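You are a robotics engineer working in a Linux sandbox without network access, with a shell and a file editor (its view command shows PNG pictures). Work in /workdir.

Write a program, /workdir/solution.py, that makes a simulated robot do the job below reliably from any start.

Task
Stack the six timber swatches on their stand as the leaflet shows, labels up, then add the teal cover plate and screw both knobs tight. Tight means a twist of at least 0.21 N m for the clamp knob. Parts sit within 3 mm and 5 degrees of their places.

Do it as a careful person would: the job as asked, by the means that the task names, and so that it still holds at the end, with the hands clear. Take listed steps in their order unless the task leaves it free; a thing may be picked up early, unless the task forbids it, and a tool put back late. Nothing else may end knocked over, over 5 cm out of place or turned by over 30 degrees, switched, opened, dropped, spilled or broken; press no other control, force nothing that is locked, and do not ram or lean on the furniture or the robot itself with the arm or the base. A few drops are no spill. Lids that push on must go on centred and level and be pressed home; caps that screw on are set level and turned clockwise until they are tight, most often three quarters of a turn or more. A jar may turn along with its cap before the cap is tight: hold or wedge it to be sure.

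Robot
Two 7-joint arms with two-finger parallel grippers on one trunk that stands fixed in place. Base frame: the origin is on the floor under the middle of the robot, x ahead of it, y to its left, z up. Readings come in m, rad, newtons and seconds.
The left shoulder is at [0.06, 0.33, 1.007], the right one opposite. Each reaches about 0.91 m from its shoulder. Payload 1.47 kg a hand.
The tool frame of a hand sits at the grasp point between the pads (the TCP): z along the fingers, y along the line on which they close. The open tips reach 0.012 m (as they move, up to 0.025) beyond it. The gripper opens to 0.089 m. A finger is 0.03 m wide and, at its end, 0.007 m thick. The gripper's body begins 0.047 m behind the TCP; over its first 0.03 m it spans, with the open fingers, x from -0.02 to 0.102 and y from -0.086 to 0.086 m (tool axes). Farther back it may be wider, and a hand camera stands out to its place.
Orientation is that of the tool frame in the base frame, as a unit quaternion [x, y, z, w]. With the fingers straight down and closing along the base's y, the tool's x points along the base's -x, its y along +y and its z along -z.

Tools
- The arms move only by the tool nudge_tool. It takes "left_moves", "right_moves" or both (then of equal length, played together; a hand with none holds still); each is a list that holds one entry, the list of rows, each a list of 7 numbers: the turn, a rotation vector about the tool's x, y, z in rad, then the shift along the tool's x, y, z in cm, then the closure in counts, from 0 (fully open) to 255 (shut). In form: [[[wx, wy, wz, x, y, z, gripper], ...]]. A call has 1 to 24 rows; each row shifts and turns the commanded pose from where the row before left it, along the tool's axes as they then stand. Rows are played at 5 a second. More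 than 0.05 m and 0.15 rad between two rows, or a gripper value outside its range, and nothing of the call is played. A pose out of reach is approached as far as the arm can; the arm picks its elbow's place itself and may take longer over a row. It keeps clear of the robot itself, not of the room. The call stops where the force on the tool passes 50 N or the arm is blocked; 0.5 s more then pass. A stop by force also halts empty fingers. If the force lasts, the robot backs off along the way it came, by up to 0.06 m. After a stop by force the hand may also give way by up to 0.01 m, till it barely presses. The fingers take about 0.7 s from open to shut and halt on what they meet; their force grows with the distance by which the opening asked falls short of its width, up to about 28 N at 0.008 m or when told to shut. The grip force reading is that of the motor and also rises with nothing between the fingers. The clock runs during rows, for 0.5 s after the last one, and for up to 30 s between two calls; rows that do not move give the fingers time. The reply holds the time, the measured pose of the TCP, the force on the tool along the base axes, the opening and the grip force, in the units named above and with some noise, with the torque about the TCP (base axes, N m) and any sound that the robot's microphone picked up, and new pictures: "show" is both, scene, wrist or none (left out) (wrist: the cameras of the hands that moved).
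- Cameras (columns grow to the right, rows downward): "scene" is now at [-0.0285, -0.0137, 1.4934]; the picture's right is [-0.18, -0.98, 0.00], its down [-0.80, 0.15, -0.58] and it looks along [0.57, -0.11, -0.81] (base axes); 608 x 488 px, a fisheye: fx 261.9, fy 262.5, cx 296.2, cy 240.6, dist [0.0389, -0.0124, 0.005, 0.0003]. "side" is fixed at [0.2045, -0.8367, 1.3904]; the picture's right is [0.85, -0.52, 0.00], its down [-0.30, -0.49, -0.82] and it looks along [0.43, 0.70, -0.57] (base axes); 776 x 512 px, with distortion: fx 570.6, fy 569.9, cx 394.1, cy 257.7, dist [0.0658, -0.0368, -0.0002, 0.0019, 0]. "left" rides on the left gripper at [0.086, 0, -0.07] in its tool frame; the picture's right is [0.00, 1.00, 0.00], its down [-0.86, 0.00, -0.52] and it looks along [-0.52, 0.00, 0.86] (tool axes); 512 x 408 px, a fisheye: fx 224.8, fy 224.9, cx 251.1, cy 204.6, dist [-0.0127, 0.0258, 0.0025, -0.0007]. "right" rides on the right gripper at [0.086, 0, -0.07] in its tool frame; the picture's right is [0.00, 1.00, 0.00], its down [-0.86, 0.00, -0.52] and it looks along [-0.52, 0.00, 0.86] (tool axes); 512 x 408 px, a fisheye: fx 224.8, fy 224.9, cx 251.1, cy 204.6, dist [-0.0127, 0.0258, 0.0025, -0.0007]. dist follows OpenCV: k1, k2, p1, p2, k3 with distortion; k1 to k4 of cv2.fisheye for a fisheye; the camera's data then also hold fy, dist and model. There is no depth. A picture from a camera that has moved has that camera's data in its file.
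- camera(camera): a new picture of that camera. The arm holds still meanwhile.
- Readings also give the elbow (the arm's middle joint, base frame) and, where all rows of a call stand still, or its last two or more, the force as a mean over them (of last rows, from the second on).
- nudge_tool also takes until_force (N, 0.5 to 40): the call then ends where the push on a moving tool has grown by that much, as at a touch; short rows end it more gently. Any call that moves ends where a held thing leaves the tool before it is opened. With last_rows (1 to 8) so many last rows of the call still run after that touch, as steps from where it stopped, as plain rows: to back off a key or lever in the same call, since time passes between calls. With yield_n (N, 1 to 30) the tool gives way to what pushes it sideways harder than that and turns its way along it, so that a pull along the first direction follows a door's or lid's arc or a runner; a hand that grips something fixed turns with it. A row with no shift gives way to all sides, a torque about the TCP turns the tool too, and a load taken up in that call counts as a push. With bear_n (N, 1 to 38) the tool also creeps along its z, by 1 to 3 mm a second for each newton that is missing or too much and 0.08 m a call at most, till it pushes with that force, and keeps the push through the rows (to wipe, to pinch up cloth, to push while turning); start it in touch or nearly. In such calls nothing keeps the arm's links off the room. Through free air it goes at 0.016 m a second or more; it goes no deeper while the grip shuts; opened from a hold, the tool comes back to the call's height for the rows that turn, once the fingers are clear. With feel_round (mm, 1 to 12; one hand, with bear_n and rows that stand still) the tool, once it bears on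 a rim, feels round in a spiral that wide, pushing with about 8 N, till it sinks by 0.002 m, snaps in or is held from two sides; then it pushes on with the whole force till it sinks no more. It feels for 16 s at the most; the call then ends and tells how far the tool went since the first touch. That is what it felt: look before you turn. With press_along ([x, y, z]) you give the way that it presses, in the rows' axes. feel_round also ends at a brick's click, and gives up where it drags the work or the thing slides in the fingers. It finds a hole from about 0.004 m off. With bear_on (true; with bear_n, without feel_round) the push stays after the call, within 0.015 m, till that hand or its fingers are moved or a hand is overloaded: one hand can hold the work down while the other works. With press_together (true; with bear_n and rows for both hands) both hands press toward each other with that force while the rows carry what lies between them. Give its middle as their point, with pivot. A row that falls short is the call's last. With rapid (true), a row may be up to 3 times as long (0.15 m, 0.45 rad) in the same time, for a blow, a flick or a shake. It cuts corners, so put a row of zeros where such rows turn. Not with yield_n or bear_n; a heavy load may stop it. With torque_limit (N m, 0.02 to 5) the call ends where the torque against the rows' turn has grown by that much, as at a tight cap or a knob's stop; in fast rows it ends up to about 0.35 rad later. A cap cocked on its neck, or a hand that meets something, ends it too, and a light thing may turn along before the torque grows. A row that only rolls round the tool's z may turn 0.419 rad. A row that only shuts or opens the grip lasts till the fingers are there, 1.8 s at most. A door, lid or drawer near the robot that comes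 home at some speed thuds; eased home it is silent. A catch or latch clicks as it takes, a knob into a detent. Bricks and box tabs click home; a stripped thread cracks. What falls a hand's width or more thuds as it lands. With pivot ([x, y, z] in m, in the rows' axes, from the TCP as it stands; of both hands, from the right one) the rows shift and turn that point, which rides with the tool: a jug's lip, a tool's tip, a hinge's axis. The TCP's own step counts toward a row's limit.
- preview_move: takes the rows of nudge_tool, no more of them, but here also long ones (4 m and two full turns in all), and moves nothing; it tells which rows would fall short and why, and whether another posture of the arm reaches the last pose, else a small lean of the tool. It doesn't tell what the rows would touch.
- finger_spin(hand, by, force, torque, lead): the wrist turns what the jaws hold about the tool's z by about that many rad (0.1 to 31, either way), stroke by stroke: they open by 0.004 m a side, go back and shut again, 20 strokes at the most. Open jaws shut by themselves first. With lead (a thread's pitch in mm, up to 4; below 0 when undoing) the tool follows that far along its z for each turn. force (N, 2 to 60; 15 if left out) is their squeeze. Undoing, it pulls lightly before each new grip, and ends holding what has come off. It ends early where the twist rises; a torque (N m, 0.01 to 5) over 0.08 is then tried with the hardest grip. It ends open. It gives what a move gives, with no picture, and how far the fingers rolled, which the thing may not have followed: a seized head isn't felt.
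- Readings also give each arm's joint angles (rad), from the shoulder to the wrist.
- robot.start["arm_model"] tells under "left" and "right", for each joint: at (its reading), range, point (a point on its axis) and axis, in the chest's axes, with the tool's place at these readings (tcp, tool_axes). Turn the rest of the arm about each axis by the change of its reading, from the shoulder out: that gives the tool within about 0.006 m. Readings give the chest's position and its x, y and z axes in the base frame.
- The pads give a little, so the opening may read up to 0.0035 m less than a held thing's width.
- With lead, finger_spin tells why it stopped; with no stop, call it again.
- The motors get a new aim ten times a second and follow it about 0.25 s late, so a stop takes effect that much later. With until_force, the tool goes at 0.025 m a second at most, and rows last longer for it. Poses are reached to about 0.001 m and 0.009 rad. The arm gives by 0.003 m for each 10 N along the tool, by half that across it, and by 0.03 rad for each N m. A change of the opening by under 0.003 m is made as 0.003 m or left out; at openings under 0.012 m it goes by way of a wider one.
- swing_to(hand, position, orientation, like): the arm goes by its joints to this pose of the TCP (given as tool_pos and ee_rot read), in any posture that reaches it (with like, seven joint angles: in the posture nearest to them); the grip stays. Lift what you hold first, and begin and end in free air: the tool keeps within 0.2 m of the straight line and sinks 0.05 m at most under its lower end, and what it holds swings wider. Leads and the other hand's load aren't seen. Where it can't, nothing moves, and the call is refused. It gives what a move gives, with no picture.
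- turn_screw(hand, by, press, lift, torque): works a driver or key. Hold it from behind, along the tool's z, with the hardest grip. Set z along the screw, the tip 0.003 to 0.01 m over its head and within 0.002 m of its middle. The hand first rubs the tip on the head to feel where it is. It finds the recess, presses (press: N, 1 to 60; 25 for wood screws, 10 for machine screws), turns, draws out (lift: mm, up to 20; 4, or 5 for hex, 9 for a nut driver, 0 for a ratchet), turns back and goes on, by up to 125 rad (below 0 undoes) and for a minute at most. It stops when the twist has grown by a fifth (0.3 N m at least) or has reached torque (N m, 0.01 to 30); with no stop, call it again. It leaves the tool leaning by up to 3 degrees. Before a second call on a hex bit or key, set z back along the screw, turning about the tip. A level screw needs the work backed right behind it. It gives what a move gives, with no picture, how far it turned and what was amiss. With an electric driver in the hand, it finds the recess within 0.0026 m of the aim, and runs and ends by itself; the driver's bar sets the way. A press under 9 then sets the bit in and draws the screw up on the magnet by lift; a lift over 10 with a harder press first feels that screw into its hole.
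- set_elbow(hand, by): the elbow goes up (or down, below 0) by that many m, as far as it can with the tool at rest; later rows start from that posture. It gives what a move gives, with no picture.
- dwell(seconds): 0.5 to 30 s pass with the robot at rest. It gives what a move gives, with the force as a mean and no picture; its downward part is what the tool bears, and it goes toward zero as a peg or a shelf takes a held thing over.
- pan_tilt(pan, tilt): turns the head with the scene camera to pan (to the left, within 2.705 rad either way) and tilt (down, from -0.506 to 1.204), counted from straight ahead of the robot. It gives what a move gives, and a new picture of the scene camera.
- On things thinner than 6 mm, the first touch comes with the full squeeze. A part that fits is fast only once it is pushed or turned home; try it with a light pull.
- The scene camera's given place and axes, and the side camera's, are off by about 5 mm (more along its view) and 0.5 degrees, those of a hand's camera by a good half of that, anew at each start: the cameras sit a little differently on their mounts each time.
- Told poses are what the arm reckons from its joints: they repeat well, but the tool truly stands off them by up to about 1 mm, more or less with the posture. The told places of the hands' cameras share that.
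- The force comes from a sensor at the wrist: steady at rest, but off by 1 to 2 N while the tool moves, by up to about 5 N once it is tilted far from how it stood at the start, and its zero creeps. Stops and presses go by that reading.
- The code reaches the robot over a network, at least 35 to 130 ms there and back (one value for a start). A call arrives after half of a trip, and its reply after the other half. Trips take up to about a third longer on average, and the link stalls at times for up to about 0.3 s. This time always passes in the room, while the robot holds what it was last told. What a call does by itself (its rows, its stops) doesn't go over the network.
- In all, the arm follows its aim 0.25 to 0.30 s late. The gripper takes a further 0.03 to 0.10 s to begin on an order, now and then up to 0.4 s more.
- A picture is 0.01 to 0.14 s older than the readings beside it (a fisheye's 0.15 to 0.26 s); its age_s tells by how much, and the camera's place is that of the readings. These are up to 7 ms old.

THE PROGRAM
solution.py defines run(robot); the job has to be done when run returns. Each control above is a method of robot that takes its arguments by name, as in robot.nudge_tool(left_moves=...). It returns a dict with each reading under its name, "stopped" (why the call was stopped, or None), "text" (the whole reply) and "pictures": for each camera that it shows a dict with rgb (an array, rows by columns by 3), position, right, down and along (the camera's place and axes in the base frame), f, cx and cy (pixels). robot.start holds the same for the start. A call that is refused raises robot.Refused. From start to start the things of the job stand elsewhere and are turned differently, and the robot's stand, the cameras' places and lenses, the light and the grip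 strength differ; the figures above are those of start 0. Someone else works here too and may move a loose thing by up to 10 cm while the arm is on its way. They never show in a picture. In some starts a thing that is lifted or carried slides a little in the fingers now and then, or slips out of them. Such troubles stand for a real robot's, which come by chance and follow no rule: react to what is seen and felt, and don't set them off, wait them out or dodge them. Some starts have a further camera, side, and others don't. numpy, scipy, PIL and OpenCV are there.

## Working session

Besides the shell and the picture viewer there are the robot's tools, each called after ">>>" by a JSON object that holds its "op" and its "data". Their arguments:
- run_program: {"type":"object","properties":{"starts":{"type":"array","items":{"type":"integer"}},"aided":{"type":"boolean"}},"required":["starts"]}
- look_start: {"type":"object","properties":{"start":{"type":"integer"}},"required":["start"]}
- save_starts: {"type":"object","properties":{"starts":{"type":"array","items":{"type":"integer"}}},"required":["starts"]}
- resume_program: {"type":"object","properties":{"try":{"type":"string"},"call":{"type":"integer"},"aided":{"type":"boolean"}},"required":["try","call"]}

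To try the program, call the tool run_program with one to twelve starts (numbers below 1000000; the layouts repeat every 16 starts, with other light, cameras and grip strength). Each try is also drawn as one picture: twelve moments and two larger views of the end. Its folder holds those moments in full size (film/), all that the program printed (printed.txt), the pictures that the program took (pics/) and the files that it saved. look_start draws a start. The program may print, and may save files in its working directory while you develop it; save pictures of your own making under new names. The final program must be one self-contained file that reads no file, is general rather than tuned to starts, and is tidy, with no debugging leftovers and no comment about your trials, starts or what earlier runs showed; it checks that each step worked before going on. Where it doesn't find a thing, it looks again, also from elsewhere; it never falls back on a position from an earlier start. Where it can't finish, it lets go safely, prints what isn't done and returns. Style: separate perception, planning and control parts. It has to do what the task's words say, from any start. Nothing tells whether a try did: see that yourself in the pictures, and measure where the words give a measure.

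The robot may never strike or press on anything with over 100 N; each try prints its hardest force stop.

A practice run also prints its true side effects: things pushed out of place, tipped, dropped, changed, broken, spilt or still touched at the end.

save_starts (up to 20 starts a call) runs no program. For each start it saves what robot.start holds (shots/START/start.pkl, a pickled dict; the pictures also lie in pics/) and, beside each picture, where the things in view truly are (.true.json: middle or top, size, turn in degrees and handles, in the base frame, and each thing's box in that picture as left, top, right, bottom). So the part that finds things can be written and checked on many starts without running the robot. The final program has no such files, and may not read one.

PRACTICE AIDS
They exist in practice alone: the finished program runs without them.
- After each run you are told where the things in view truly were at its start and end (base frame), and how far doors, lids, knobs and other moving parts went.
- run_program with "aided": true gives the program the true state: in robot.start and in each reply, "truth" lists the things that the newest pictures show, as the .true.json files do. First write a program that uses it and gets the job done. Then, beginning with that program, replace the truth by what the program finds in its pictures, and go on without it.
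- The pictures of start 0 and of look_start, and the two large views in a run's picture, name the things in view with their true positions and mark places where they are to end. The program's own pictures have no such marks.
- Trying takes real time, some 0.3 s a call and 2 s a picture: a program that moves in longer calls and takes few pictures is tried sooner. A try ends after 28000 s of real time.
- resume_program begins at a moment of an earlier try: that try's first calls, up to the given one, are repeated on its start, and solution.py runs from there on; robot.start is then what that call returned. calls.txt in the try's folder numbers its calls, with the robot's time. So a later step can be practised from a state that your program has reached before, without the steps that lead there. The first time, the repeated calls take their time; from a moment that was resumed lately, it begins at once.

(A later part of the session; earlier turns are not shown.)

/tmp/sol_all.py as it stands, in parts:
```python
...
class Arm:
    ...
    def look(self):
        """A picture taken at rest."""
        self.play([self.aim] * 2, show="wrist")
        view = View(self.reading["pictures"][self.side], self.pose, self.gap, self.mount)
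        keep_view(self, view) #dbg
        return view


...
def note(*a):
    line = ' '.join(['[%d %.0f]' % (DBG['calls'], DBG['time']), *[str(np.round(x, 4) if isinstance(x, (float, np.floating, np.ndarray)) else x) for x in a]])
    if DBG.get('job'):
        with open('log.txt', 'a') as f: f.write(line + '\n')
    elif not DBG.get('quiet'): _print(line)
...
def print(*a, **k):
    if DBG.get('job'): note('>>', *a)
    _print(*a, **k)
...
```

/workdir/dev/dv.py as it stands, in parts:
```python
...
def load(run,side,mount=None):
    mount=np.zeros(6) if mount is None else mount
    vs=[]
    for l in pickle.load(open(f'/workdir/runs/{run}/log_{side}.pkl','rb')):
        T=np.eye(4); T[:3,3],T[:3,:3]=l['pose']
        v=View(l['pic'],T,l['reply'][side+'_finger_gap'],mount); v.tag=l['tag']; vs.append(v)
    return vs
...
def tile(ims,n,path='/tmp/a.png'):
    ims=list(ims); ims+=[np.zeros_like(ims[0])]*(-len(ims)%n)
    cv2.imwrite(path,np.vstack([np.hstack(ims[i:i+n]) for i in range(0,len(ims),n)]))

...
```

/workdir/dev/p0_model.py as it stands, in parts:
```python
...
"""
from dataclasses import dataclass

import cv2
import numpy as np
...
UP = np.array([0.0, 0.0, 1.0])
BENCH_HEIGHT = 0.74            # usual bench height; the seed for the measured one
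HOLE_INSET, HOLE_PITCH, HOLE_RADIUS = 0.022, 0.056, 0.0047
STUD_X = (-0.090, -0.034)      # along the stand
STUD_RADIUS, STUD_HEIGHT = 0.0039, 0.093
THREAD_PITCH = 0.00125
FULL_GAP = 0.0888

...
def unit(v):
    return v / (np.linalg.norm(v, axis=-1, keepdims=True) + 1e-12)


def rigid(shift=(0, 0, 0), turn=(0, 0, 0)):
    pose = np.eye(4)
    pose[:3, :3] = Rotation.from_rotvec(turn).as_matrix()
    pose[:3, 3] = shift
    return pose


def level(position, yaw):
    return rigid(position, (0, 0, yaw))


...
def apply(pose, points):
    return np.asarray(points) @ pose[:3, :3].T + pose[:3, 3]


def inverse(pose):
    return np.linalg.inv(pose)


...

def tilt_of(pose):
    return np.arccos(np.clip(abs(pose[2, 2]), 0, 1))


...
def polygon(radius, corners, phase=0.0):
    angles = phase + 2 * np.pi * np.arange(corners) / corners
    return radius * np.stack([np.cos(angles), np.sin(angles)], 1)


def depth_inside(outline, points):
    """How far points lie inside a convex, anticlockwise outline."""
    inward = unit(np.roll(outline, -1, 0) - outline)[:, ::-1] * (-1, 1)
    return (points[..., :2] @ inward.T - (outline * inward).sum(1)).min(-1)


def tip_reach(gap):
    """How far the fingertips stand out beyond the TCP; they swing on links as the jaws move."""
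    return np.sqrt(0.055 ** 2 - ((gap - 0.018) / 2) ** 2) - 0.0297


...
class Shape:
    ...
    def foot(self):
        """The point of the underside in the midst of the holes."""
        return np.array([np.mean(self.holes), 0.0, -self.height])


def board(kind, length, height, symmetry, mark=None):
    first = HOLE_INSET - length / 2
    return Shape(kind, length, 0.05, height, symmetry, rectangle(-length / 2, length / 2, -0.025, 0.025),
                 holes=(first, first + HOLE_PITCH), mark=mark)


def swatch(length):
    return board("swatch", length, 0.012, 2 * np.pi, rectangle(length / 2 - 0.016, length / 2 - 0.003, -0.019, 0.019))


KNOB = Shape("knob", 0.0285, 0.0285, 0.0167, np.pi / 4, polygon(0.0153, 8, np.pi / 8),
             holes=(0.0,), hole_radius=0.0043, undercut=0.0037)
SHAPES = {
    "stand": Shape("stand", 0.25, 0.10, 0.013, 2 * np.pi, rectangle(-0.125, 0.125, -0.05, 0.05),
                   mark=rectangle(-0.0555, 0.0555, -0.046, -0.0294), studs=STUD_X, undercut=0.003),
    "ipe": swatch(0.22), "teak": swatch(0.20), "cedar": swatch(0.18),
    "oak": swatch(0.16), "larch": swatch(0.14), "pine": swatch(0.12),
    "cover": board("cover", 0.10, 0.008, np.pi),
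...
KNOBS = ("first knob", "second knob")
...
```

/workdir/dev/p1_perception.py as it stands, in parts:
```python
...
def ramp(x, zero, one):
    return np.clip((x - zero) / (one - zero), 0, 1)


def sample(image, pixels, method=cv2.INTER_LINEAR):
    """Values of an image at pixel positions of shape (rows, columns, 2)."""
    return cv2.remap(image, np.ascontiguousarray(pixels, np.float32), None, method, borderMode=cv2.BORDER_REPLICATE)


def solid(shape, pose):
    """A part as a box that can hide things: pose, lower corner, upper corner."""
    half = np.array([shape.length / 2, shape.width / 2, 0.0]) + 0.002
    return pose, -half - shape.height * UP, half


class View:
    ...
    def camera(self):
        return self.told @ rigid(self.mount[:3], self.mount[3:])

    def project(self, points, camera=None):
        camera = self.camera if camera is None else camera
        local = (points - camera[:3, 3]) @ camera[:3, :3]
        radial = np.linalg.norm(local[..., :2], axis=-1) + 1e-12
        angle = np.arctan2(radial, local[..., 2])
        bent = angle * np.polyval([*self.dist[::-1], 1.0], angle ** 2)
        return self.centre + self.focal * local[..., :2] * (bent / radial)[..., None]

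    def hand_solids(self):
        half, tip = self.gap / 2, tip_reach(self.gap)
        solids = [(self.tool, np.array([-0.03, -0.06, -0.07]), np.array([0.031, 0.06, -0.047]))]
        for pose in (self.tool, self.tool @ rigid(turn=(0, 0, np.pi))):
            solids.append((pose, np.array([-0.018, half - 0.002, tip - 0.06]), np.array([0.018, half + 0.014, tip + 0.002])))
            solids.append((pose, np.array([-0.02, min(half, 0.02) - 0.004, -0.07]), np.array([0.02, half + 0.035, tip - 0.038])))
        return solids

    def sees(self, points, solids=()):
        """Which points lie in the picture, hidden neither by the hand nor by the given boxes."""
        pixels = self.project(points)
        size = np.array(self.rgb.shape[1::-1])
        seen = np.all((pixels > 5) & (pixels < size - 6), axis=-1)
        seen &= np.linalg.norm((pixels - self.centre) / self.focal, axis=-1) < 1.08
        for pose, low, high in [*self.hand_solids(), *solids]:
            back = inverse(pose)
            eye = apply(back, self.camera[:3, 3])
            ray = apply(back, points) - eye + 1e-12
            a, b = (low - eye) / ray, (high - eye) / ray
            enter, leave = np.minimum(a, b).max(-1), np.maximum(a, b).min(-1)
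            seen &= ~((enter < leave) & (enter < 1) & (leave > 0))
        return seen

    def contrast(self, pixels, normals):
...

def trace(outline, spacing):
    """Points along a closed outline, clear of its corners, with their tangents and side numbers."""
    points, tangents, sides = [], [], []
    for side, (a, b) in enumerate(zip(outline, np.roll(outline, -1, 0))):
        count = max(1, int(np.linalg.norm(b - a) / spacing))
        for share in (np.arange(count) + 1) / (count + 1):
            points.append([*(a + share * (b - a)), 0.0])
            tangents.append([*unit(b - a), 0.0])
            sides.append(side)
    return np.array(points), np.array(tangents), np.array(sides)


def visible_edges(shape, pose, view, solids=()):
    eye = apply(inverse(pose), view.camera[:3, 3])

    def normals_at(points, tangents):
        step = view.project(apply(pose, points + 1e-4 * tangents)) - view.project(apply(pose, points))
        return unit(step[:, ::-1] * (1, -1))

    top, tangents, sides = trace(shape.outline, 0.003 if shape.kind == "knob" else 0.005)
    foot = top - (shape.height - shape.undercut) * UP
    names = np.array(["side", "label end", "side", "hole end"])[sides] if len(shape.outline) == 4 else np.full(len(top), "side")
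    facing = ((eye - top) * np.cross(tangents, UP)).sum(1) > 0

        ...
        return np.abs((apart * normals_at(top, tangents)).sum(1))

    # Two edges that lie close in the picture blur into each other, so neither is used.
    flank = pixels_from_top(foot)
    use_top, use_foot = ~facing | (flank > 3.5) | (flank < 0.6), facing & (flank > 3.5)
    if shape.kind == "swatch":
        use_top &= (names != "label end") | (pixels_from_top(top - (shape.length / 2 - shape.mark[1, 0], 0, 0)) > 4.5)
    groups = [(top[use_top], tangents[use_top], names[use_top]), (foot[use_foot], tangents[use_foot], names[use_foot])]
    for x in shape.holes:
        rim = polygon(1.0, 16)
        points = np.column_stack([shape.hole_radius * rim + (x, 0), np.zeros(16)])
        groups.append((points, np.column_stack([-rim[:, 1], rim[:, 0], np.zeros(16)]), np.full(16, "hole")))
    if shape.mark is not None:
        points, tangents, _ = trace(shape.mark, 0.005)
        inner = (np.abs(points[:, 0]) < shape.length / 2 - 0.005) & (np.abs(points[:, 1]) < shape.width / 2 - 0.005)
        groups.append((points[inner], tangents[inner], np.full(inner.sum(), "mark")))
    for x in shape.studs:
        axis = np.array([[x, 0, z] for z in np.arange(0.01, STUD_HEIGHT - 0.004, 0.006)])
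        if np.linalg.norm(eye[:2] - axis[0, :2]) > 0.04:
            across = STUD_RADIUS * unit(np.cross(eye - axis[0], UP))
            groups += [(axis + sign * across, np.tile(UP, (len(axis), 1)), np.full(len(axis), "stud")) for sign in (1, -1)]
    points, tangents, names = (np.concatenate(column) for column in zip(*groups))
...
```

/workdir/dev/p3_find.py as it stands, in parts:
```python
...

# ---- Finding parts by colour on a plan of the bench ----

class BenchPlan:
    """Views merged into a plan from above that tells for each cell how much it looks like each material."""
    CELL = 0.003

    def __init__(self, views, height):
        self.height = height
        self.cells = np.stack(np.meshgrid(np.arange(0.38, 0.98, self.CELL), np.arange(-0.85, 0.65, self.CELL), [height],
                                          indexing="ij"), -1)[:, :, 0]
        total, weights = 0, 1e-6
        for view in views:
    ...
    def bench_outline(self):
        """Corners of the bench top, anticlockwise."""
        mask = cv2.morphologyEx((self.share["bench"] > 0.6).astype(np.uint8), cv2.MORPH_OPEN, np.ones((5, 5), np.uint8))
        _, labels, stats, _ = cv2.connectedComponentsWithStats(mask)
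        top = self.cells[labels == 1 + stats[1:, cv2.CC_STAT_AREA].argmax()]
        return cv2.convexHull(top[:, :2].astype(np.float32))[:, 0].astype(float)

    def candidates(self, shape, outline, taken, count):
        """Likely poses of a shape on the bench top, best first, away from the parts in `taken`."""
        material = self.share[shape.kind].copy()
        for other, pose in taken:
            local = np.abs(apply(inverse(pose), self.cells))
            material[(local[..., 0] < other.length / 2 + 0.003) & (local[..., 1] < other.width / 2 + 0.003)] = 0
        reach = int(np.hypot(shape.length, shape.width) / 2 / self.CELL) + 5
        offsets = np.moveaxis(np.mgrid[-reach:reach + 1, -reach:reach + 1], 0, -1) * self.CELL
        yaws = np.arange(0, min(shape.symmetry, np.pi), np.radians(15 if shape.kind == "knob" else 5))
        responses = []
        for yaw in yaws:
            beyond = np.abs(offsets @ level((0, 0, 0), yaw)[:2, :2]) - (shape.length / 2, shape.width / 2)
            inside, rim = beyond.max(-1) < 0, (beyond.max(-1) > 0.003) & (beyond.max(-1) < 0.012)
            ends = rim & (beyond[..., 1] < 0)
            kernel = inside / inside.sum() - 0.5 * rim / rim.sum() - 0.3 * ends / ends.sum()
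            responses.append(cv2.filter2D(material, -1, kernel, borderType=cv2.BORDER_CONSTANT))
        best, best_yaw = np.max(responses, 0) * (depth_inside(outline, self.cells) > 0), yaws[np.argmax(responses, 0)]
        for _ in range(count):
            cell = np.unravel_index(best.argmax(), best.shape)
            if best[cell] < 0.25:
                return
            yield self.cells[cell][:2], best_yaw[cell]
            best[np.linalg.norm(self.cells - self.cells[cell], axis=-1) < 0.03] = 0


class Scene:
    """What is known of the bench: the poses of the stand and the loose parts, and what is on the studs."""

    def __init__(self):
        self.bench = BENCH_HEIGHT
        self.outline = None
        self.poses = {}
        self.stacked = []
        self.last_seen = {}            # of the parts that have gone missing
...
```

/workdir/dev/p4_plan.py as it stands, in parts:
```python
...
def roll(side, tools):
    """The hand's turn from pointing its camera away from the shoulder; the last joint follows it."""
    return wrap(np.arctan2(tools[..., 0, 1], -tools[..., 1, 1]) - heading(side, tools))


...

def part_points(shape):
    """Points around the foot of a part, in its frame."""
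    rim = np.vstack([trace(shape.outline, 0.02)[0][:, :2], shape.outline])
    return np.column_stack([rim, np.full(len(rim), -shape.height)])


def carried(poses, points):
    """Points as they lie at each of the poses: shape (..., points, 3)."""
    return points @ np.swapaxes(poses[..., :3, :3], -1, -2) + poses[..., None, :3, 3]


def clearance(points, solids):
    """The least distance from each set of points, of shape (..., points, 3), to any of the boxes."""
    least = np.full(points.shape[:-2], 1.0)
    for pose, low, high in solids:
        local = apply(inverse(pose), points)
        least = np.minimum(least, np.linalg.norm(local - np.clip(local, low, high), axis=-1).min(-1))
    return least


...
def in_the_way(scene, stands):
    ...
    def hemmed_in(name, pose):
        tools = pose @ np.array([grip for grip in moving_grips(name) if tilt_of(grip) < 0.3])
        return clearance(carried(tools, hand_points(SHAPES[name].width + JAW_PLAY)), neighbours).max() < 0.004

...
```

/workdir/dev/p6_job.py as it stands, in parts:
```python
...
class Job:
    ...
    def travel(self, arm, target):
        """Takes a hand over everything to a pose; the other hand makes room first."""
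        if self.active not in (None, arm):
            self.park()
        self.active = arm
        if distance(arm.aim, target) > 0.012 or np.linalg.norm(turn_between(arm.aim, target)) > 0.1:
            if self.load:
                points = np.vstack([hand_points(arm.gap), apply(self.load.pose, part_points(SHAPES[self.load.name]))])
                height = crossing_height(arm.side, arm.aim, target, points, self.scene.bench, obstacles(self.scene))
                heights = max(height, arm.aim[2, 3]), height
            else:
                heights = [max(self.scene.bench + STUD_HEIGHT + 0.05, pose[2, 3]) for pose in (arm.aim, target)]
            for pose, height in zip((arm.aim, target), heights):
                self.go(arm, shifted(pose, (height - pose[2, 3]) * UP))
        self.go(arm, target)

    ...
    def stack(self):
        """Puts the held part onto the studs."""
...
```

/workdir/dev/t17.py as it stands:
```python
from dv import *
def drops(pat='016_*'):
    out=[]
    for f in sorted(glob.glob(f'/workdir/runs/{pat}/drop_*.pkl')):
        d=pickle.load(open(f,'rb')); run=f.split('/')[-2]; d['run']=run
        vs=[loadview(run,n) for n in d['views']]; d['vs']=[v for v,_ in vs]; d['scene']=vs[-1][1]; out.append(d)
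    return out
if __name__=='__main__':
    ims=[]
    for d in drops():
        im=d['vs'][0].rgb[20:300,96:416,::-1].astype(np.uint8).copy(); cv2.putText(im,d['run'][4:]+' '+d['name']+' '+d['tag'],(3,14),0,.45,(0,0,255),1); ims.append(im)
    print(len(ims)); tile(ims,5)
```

View /tmp/a.png

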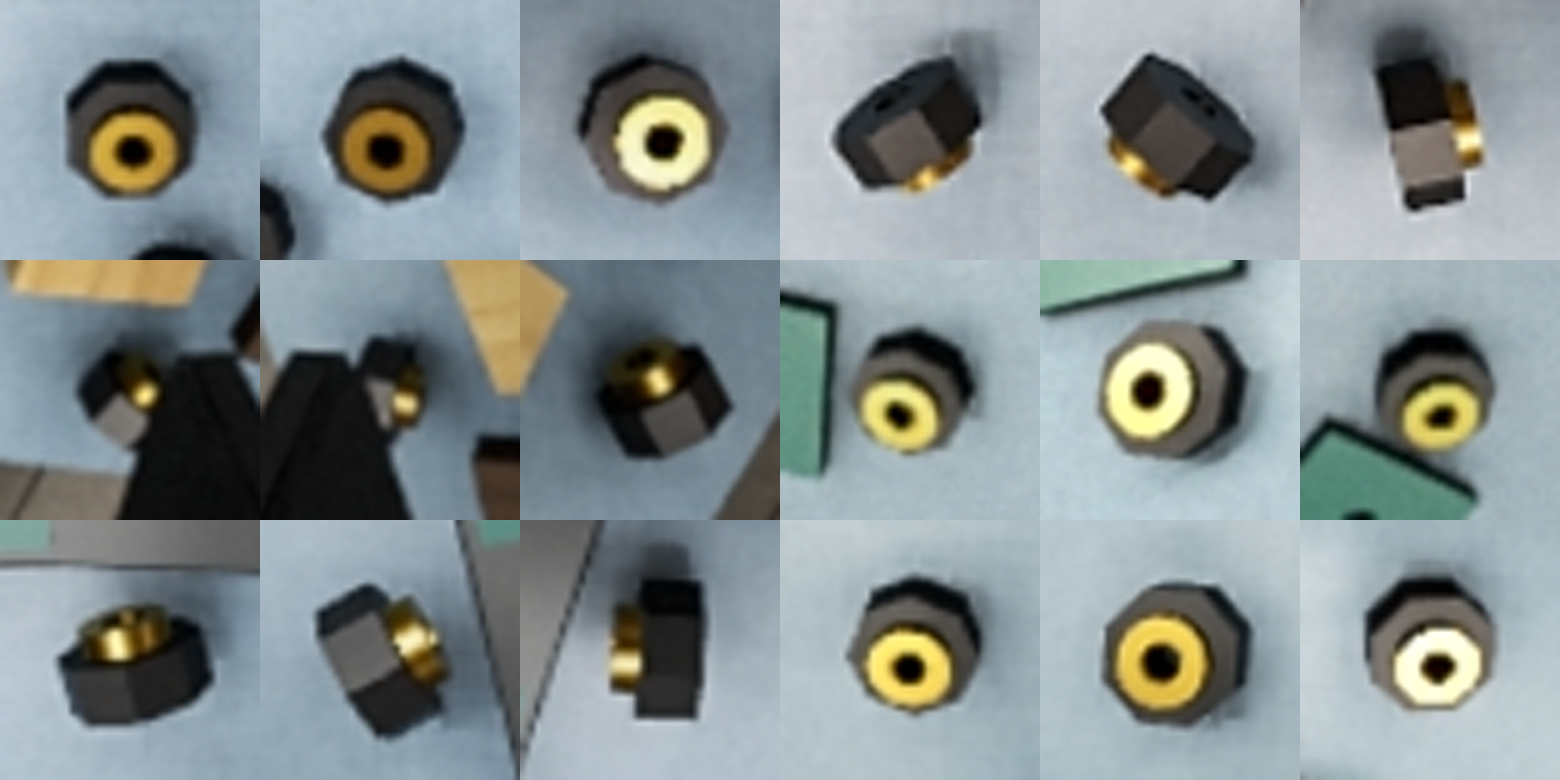

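```bash
cd /workdir/dev; python - <<'E'
s=open('p0_model.py').read()
s=s.replace('''def tilt_of(pose):
    return np.arccos(np.clip(abs(pose[2, 2]), 0, 1))
''','''def tilt_of(poses):
    """The angle between z and straight up."""
    return np.arccos(np.clip(poses[..., 2, 2], -1, 1))
''')
s=s.replace('''def inverse(pose):''','''def carried(poses, points):
    """Points as they lie at each of the poses: shape (..., points, 3)."""
    return points @ np.swapaxes(poses[..., :3, :3], -1, -2) + poses[..., None, :3, 3]


def inverse(pose):''')
s=s.replace('''def rigid(shift=(0, 0, 0), turn=(0, 0, 0)):
    pose = np.eye(4)
    pose[:3, :3] = Rotation.from_rotvec(turn).as_matrix()
    pose[:3, 3] = shift
    return pose
''','''def rigid(shift=(0, 0, 0), turn=(0, 0, 0)):
    """A pose from a position and a rotation vector, or many poses from arrays of them."""
    pose = np.tile(np.eye(4), (*np.broadcast_shapes(np.shape(shift), np.shape(turn))[:-1], 1, 1))
    pose[..., :3, :3] = Rotation.from_rotvec(turn).as_matrix()
    pose[..., :3, 3] = shift
    return pose
''')
s=s.replace('''def tip_reach(gap):''','''def trace(outline, spacing):
    """Points along a closed outline, clear of its corners, with their tangents and side numbers."""
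    points, tangents, sides = [], [], []
    for side, (a, b) in enumerate(zip(outline, np.roll(outline, -1, 0))):
        count = max(1, int(np.linalg.norm(b - a) / spacing))
        for share in (np.arange(count) + 1) / (count + 1):
            points.append([*(a + share * (b - a)), 0.0])
            tangents.append([*unit(b - a), 0.0])
            sides.append(side)
    return np.array(points), np.array(tangents), np.array(sides)


def tip_reach(gap):''')
s=s.replace('''        return np.array([np.mean(self.holes), 0.0, -self.height])
''','''        return np.array([np.mean(self.holes), 0.0, -self.height])

    @property
    def middle(self):
        return -self.height / 2 * UP

    @cached_property
    def rims(self):
        """Points around the top and the foot."""
        rim = np.vstack([trace(self.outline, 0.02)[0], np.pad(self.outline, ((0, 0), (0, 1)))])
        return np.vstack([rim, rim - self.height * UP])
''')
s=s.replace('from dataclasses import dataclass\n','from dataclasses import dataclass\nfrom functools import cached_property\n')
s=s.replace('undercut=0.0037)','undercut=0.0045)')
s=s.replace('THREAD_PITCH = 0.00125','THREAD_PITCH = 0.00125\nBOSS_RADIUS = 0.0085           # of the brass insert that a knob stands on')
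open('p0_model.py','w').write(s)

s=open('p1_perception.py').read()
a=s.index('def trace(outline'); b=s.index('def visible_edges')
s=s[:a]+s[b:]
s=s.replace('''    def hand_solids(self):''','''    def on_plane(self, height):
        """Where the ray of each pixel meets a level plane."""
        flat = (np.moveaxis(np.indices(self.rgb.shape[:2])[::-1], 0, -1) - self.centre) / self.focal
        angles = np.linspace(0, 1.4, 100)
        angle = np.interp(np.linalg.norm(flat, axis=-1), self.bend(angles), angles)[..., None]
        rays = np.concatenate([unit(flat) * np.sin(angle), np.cos(angle)], -1) @ self.camera[:3, :3].T
        return self.camera[:3, 3] + rays * (height - self.camera[2, 3]) / np.minimum(rays[..., 2:], -1e-3)

    def hand_solids(self):''')
s=s.replace('''    def project(self, points, camera=None):''','''    def bend(self, angles):
        return angles * np.polyval([*self.dist[::-1], 1.0], angles ** 2)

    def project(self, points, camera=None):''')
s=s.replace('''        angle = np.arctan2(radial, local[..., 2])
        bent = angle * np.polyval([*self.dist[::-1], 1.0], angle ** 2)
''','''        bent = self.bend(np.arctan2(radial, local[..., 2]))
''')
s=s.replace('''        for pose, low, high in [*self.hand_solids(), *solids]:
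            back = inverse(pose)
            eye = apply(back, self.camera[:3, 3])
            ray = apply(back, points) - eye + 1e-12
            a, b = (low - eye) / ray, (high - eye) / ray
            enter, leave = np.minimum(a, b).max(-1), np.maximum(a, b).min(-1)
            seen &= ~((enter < leave) & (enter < 1) & (leave > 0))
        return seen
''','''        return seen & ~self.hidden(points, [*self.hand_solids(), *solids])

    def hidden(self, points, solids):
        """Which points lie behind any of the boxes."""
        hidden = np.zeros(points.shape[:-1], bool)
        for pose, low, high in solids:
            back = inverse(pose)
            eye = apply(back, self.camera[:3, 3])
            ray = apply(back, points) - eye + 1e-12
            a, b = (low - eye) / ray, (high - eye) / ray
            enter, leave = np.minimum(a, b).max(-1), np.maximum(a, b).min(-1)
            hidden |= (enter < leave) & (enter < 1) & (leave > 0)
        return hidden
''')
s=s.replace('''    eye = apply(inverse(pose), view.camera[:3, 3])

    def normals_at''','''    """The edges to expect in a view; seen from below, a part shows its mirror image without the mark."""
    eye = apply(inverse(pose), view.camera[:3, 3])
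    if eye[2] < shape.middle[2]:
        mirror = rigid(2 * shape.middle, (np.pi, 0, 0))
        edges = visible_edges(replace(shape, kind="underside", mark=None), pose @ mirror, view, solids)
        return replace(edges, points=apply(mirror, edges.points))

    def normals_at''')
s=s.replace('''    for x in shape.holes:
        rim''','''    face_on = unit(eye)[2] > 0.25
    for x in shape.holes if face_on else ():
        rim''')
s=s.replace("    if shape.mark is not None:\n        points, tangents, _","    if shape.mark is not None and face_on:\n        points, tangents, _")
open('p1_perception.py','w').write(s)
s=open('p0_model.py').read().replace('import dataclass\n','import dataclass, replace\n'); open('p0_model.py','w').write(s)
s=open('p4_plan.py').read()
a=s.index('def part_points'); b=s.index('def clearance')
s=s[:a]+s[b:]
import re
s=re.sub(r'part_points\((SHAPES\[name\]|shape)\)',r'\1.rims',s).replace('if tilt_of(grip) < 0.3','if tilt_of(grip) > np.pi - 0.3')
open('p4_plan.py','w').write(s)
s=open('p6_job.py').read().replace('part_points(SHAPES[self.load.name])','SHAPES[self.load.name].rims'); open('p6_job.py','w').write(s)

s=open('p3_find.py').read()
a=s.index('# ---- Finding parts by colour'); b=s.index('class Scene:')
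plan=s[a:b]
open('p2a_tmp.txt','w').write(plan)
E
cat > p2b_colour.py <<'E'
# ---- Finding parts by their colours ----

def materials(colours, seen):
    """How much colours look like each material. They are taken relative to the pale blue bench top,
    which cancels the colour cast."""
    red, green, blue = np.moveaxis(np.log(colours + 6), -1, 0)
    blueness, greenness = blue - red, green - (red + blue) / 2
    bright = seen & (blue > np.percentile(blue[seen], 50))
    top = bright & (blueness >= np.percentile(blueness[bright], 60))
    blueness, greenness, lightness = (x - np.median(x[top]) for x in (blueness, greenness, green))
    teal = ramp(greenness, 0.025, 0.06) * ramp(blueness, -0.3, -0.2)
    wood = ramp(blueness, -0.3, -0.42)
    grey = ramp(blueness, -0.08, -0.14) * (1 - wood) * (1 - teal) * ramp(lightness, 0.1, 0.0)
    black = ramp(lightness, -0.95, -1.15) * (1 - wood)
    return {"bench": ramp(blueness, -0.14, -0.08) * (1 - teal) * ramp(lightness, -1.2, -0.8), "swatch": wood,
            "cover": teal, "stand": grey, "knob": np.maximum(grey, black), "black": black}


class BenchPlan:
    """Views merged into a plan from above that tells for each cell how much it looks like each material."""
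    CELL = 0.003

    def __init__(self, views, height):
        self.cells = np.stack(np.meshgrid(np.arange(0.38, 0.98, self.CELL), np.arange(-0.85, 0.65, self.CELL), [height],
                                          indexing="ij"), -1)[:, :, 0]
        looks, weights = [], []
        for view in views:
            seen = view.sees(self.cells)
            looks.append(materials(sample(cv2.GaussianBlur(view.rgb, (0, 0), 0.8), view.project(self.cells)), seen))
            weights.append(seen * unit(view.camera[:3, 3] - self.cells)[..., 2] ** 6)
        self.share = {material: (sum(w * look[material] for w, look in zip(weights, looks)) / (sum(weights) + 1e-6))
                      .astype(np.float32) for material in looks[0]}

    def bench_outline(self):
        """Corners of the bench top, anticlockwise."""
        mask = cv2.morphologyEx((self.share["bench"] > 0.6).astype(np.uint8), cv2.MORPH_OPEN, np.ones((5, 5), np.uint8))
        _, labels, stats, _ = cv2.connectedComponentsWithStats(mask)
        top = self.cells[labels == 1 + stats[1:, cv2.CC_STAT_AREA].argmax()]
        return cv2.convexHull(top[:, :2].astype(np.float32))[:, 0].astype(float)

    def candidates(self, shape, outline, taken, count):
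        """Likely poses of a shape on the bench top, best first, away from the parts in `taken`."""
        material = self.share[shape.kind].copy()
        for other, pose in taken:
            local = np.abs(apply(inverse(pose), self.cells))
            material[(local[..., 0] < other.length / 2 + 0.003) & (local[..., 1] < other.width / 2 + 0.003)] = 0
        reach = int(np.hypot(shape.length, shape.width) / 2 / self.CELL) + 5
        offsets = np.moveaxis(np.mgrid[-reach:reach + 1, -reach:reach + 1], 0, -1) * self.CELL
        yaws = np.arange(0, min(shape.symmetry, np.pi), np.radians(15 if shape.kind == "knob" else 5))
        responses = []
        for yaw in yaws:
            beyond = np.abs(offsets @ level((0, 0, 0), yaw)[:2, :2]) - (shape.length / 2, shape.width / 2)
            inside, rim = beyond.max(-1) < 0, (beyond.max(-1) > 0.003) & (beyond.max(-1) < 0.012)
            ends = rim & (beyond[..., 1] < 0)
            kernel = inside / inside.sum() - 0.5 * rim / rim.sum() - 0.3 * ends / ends.sum()
            responses.append(cv2.filter2D(material, -1, kernel, borderType=cv2.BORDER_CONSTANT))
        best, best_yaw = np.max(responses, 0) * on_worktop(outline, self.cells), yaws[np.argmax(responses, 0)]
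        for _ in range(count):
            cell = np.unravel_index(best.argmax(), best.shape)
            if best[cell] < 0.25:
                return
            yield self.cells[cell][:2], best_yaw[cell]
            best[np.linalg.norm(self.cells - self.cells[cell], axis=-1) < 0.03] = 0


def on_worktop(outline, points):
    """Which points are over the part of the bench that the hands can get at."""
    return (depth_inside(outline, points) > 0) & (points[..., 0] < FARTHEST)


# ---- Finding a fallen part in any pose ----

def prism_surface(outline, top, bottom, spacing):
    """Points on a prism, and their normals scaled by the area that each stands for."""
    low, high = outline.min(0), outline.max(0)
    counts = np.ceil((high - low) / spacing).astype(int)
    cells = low + (np.indices(counts).reshape(2, -1).T + 0.5) * (high - low) / counts
    cells = np.pad(cells[depth_inside(outline, cells) > 0], ((0, 0), (0, 1)))
    rim, tangents, _ = trace(outline, spacing)
    face = np.tile(np.prod((high - low) / counts) * UP, (len(cells), 1))
    girth = np.linalg.norm(outline - np.roll(outline, 1, 0), axis=1).sum()
    flank = np.cross(tangents, UP) * girth / len(rim) * (top - bottom) / 2
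    points = [cells + top * UP, cells + bottom * UP, *(rim + (top + share * (bottom - top)) * UP for share in (0.2, 0.8))]
    return np.vstack(points), np.vstack([face, -face, flank, flank])


def surface(shape):
    """A part's surface as points, scaled normals and whether each point is of brass."""
    if shape.kind != "knob":
        points, normals = prism_surface(shape.outline, 0.0, -shape.height, 0.0125)
        return points, normals, np.zeros(len(points), bool)
    body = prism_surface(shape.outline, 0.0, shape.undercut - shape.height, 0.0045)
    boss = prism_surface(polygon(BOSS_RADIUS, 10), shape.undercut - shape.height, -shape.height, 0.0045)
    boss[1][:, 2] -= 0.7 * np.linalg.norm(boss[1][:, :2], axis=1)     # the body hides the boss from above
    points, normals = (np.vstack(pair) for pair in zip(body, boss))
    brass, radius = np.arange(len(points)) >= len(body[0]), np.linalg.norm(points[:, :2], axis=1)
    shown = np.where(brass, normals[:, 2] < 0, (normals[:, 2] >= 0) | (radius > BOSS_RADIUS)) & (radius > 0.003)
    return points[shown], normals[shown], brass[shown]


class Silhouettes:
    """For each pixel of some views: does it speak for a shape being there (1), against it (-1), or neither?

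    `known` holds the shapes and poses of the things that explain their own colours.
    """

    def __init__(self, shape, views, bench, outline, known):
        self.shape, self.views, self.bench, self.outline = shape, views, bench, outline
        self.points, self.normals, self.brass = surface(shape)
        self.evidence = [self.read(view, known) for view in views]

    def read(self, view, known):
        ground = view.on_plane(self.bench)
        seen = view.sees(ground)
        share = materials(cv2.GaussianBlur(view.rgb, (0, 0), 0.6), seen)
        covered = {kind: view.hidden(ground, [solid(shape, pose) for shape, pose in known if shape.kind == kind])
                   for kind in ("stand", "swatch", "cover", "knob")}
        covered["knob"] |= covered["stand"] & (share["black"] < 0.5)
        covered["cover"] |= covered["stand"] & view.hidden(ground, [mark_solid(*thing) for thing in known if thing[0].studs])
        over_bench = depth_inside(self.outline, ground) > 0
        layers = [np.minimum(2 * share[kind] - 1, over_bench & ~covered[kind]) * seen for kind in (self.shape.kind, "swatch")]
        return np.stack(layers, -1).astype(np.float32)

    def votes(self, poses):
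        """The evidence at each point of the shape in each view, and the share of the pictures that it stands for."""
        points, normals = carried(poses, self.points), self.normals @ np.swapaxes(poses[:, :3, :3], 1, 2)
        votes, weights = [], []
        for view, evidence in zip(self.views, self.evidence):
            sight = view.camera[:3, 3] - points
            values = sample(evidence, view.project(points))
            votes.append(np.where(self.brass, values[..., 1], values[..., 0]))
            weights.append(np.maximum((sight * normals).sum(-1), 0) / np.linalg.norm(sight, axis=-1) ** 3)
        return np.hstack(votes), np.hstack(weights)

    def agree_with(self, pose):
        votes, weights = self.votes(pose[None])
        in_favour, against = (np.average(np.maximum(sign * votes, 0), weights=weights) for sign in (1, -1))
        note("agree", in_favour, against) #dbg
        return in_favour > 0.35 and against < 0.2

    def search(self):
        """The best pose, bred from random ones at the places where the views agree on the colour."""
        random, count = np.random.default_rng(0), 1200
        step = self.shape.width / 5
        places = np.stack(np.meshgrid(np.arange(0.4, FARTHEST, step), np.arange(-0.75, 0.55, step),
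                                      self.bench + np.arange(0.007, 0.11, step)), -1).reshape(-1, 11, 3) if 0 else None
        places = np.mgrid[0.4:FARTHEST:step, -0.75:0.55:step, self.bench + 0.007:self.bench + 0.11:step]
        places = np.moveaxis(places, 0, -1).reshape(-1, places.shape[-1], 3)
        places = places[on_worktop(self.outline, places[:, 0])]
        colour = sum(sample(evidence, view.project(places))[..., 0] for view, evidence in zip(self.views, self.evidence))
        places = places.reshape(-1, 3)[np.argsort(-(colour + 0.3 * random.random(colour.shape)).ravel())[:200]]
        poses = rigid(random.choice(places, 3 * count), Rotation.random(3 * count, random).as_rotvec())
        centring = rigid(-self.shape.middle)
        for scale in np.geomspace(1, 0.03, 24):
            poses[:, 2, 3] += np.maximum(self.bench - carried(poses @ centring, self.shape.rims)[..., 2].min(1), 0)
            votes, weights = self.votes(poses @ centring)
            best = poses[np.argsort(-(votes * weights).sum(1))[:count // 12]]
            turns = random.normal(size=(count, 3)) * scale * 0.02 / np.array([self.shape.width, self.shape.length, self.shape.length])
            turns[::6] = np.pi / 2 * random.integers(1, 4, (count // 6, 1)) * np.eye(3)[random.integers(3, size=count // 6)]
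            poses = np.vstack([best, random.choice(best, count) @ rigid(random.normal(size=(count, 3)) * scale * self.shape.length / 10, turns)])
        return best[0] @ centring


def mark_solid(shape, pose):
    return pose, np.array([*shape.mark.min(0) - 0.002, -0.001]), np.array([*shape.mark.max(0) + 0.002, 0.0])


E
python - <<'E'
s=open('/workdir/dev/p3_find.py').read()
a=s.index('# ---- Finding parts by colour'); b=s.index('class Scene:')
open('/workdir/dev/p3_find.py','w').write(s[:a]+'# ---- The scene ----\n\n'+s[b:])
s=open('/workdir/dev/p0_model.py').read().replace("HOLE_INSET,","FARTHEST = 0.86                # the hands get at nothing that lies farther ahead\nHOLE_INSET,",1)
open('/workdir/dev/p0_model.py','w').write(s)
E
rm p2a_tmp.txt
cat > t19.py <<'E'
from t17 import *
import time
def box(v,name,T,im,col=(0,0,255),k=1):
    sh=SHAPES[name]; n=len(sh.outline)
    top=np.c_[sh.outline,np.zeros(n)]; bot=top-(sh.height-sh.undercut)*UP
    segs=[(a,b) for r in (top,bot) for a,b in zip(r,np.roll(r,1,0))]+list(zip(top,bot))
    for a,b in segs:
        q=v.project(apply(T,np.linspace(a,b,8)))*k; cv2.polylines(im,[np.round(q*16).astype(np.int32)],False,col,1,cv2.LINE_AA,4)
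    for x in sh.holes:
        q=v.project(apply(T,np.c_[polygon(sh.hole_radius,10)+(x,0),np.zeros(10)]))*k; cv2.polylines(im,[np.round(q*16).astype(np.int32)],True,(0,255,255),1,cv2.LINE_AA,4)
def cut(v,name,T,size=260):
    half=32 if name in KNOBS else 130; k=size/2/half
    im=cv2.resize(v.rgb[...,::-1].astype(np.uint8),None,fx=k,fy=k,interpolation=cv2.INTER_CUBIC); box(v,name,T,im,k=k)
    c=np.clip(np.round(v.project(T[:3,3])*k).astype(int),0,np.array(im.shape[1::-1])); im=cv2.copyMakeBorder(im,*[size//2]*4,cv2.BORDER_CONSTANT)
    return im[c[1]:c[1]+size,c[0]:c[0]+size].copy()
if __name__=='__main__':
  ims=[]
  for d in drops():
    sc=d['scene']; name=d['name']; t0=time.time()
    S=Silhouettes(SHAPES[name],d['vs'],sc.bench,sc.outline,[(SHAPES[n],p) for n,p in sc.poses.items()]); t1=time.time()
    T=S.search(); c=apply(T,SHAPES[name].middle)
    tr=min([t for v in d['vs'] for t in v.d['truth'] if t['name'].startswith('clamp' if name in KNOBS else name)],key=lambda t:np.linalg.norm(c-t['centre']))
    print(d['run'],name,'err',(1000*(c-tr['centre'])).round(1),'tilt',np.degrees(tilt_of(T)).round(),tr['tilt'],'t',round(t1-t0,1),round(time.time()-t1,1),end=' '); S.agree_with(T)
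    ims+=[cut(v,name,T) for v in d['vs'][:2]]
  tile(ims,6)
E
python t19.py
```

```text
016_start0 cedar err [ 80.3 424.6  62.7] tilt 69.0 0 t 1.1 2.1 [0 0] agree 0.0 0.0
016_start0 first knob err [103.5 104.1  34.9] tilt 72.0 180 t 1.0 1.3 [0 0] agree 0.2329 0.0351
016_start1 first knob err [ 1.2 -1.   2.6] tilt 95.0 90 t 1.0 1.3 [0 0] agree 0.9106 0.0218
016_start1 cover err [ 5.3 -0.3 16.3] tilt 174.0 12 t 1.0 1.2 [0 0] agree 0.8504 0.0125
016_start1 teak err [0.3 2.3 4.7] tilt 144.0 37 t 0.9 2.3 [0 0] agree 0.934 0.0302
016_start10 cedar err [ 2.2 -1.7 11.3] tilt 15.0 0 t 1.0 2.1 [0 0] agree 0.5845 0.0368
016_start10 first knob err [169.9 129.4  24.5] tilt 22.0 0 t 1.0 1.4 [0 0] agree 0.2492 0.0077
016_start10 oak err [ 0.8 -1.1  2.8] tilt 90.0 90 t 0.9 1.9 [0 0] agree 0.9829 0.0032
016_start5 first knob err [142.4 110.5  26.8] tilt 64.0 0 t 1.0 1.4 [0 0] agree 0.2733 0.0156
016_start6 first knob err [-0.4 -1.2  1.7] tilt 90.0 90 t 1.0 1.4 [0 0] agree 0.8495 0.089
016_start6 cover err [ 2.8 -2.4 13.6] tilt 8.0 12 t 1.0 1.2 [0 0] agree 0.9802 0.012
016_start8 first knob err [130.5  83.5   5.9] tilt 21.0 180 t 1.0 1.3 [0 0] agree 0.3104 0.0255
016_start8 cover err [ 4.9  3.  12.6] tilt 167.0 13 t 0.9 1.1 [0 0] agree 0.9856 0.0076
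016_start8 oak err [ 0.4 -1.1  5.2] tilt 89.0 90 t 0.8 1.7 [0 0] agree 0.9741 0.0136
```

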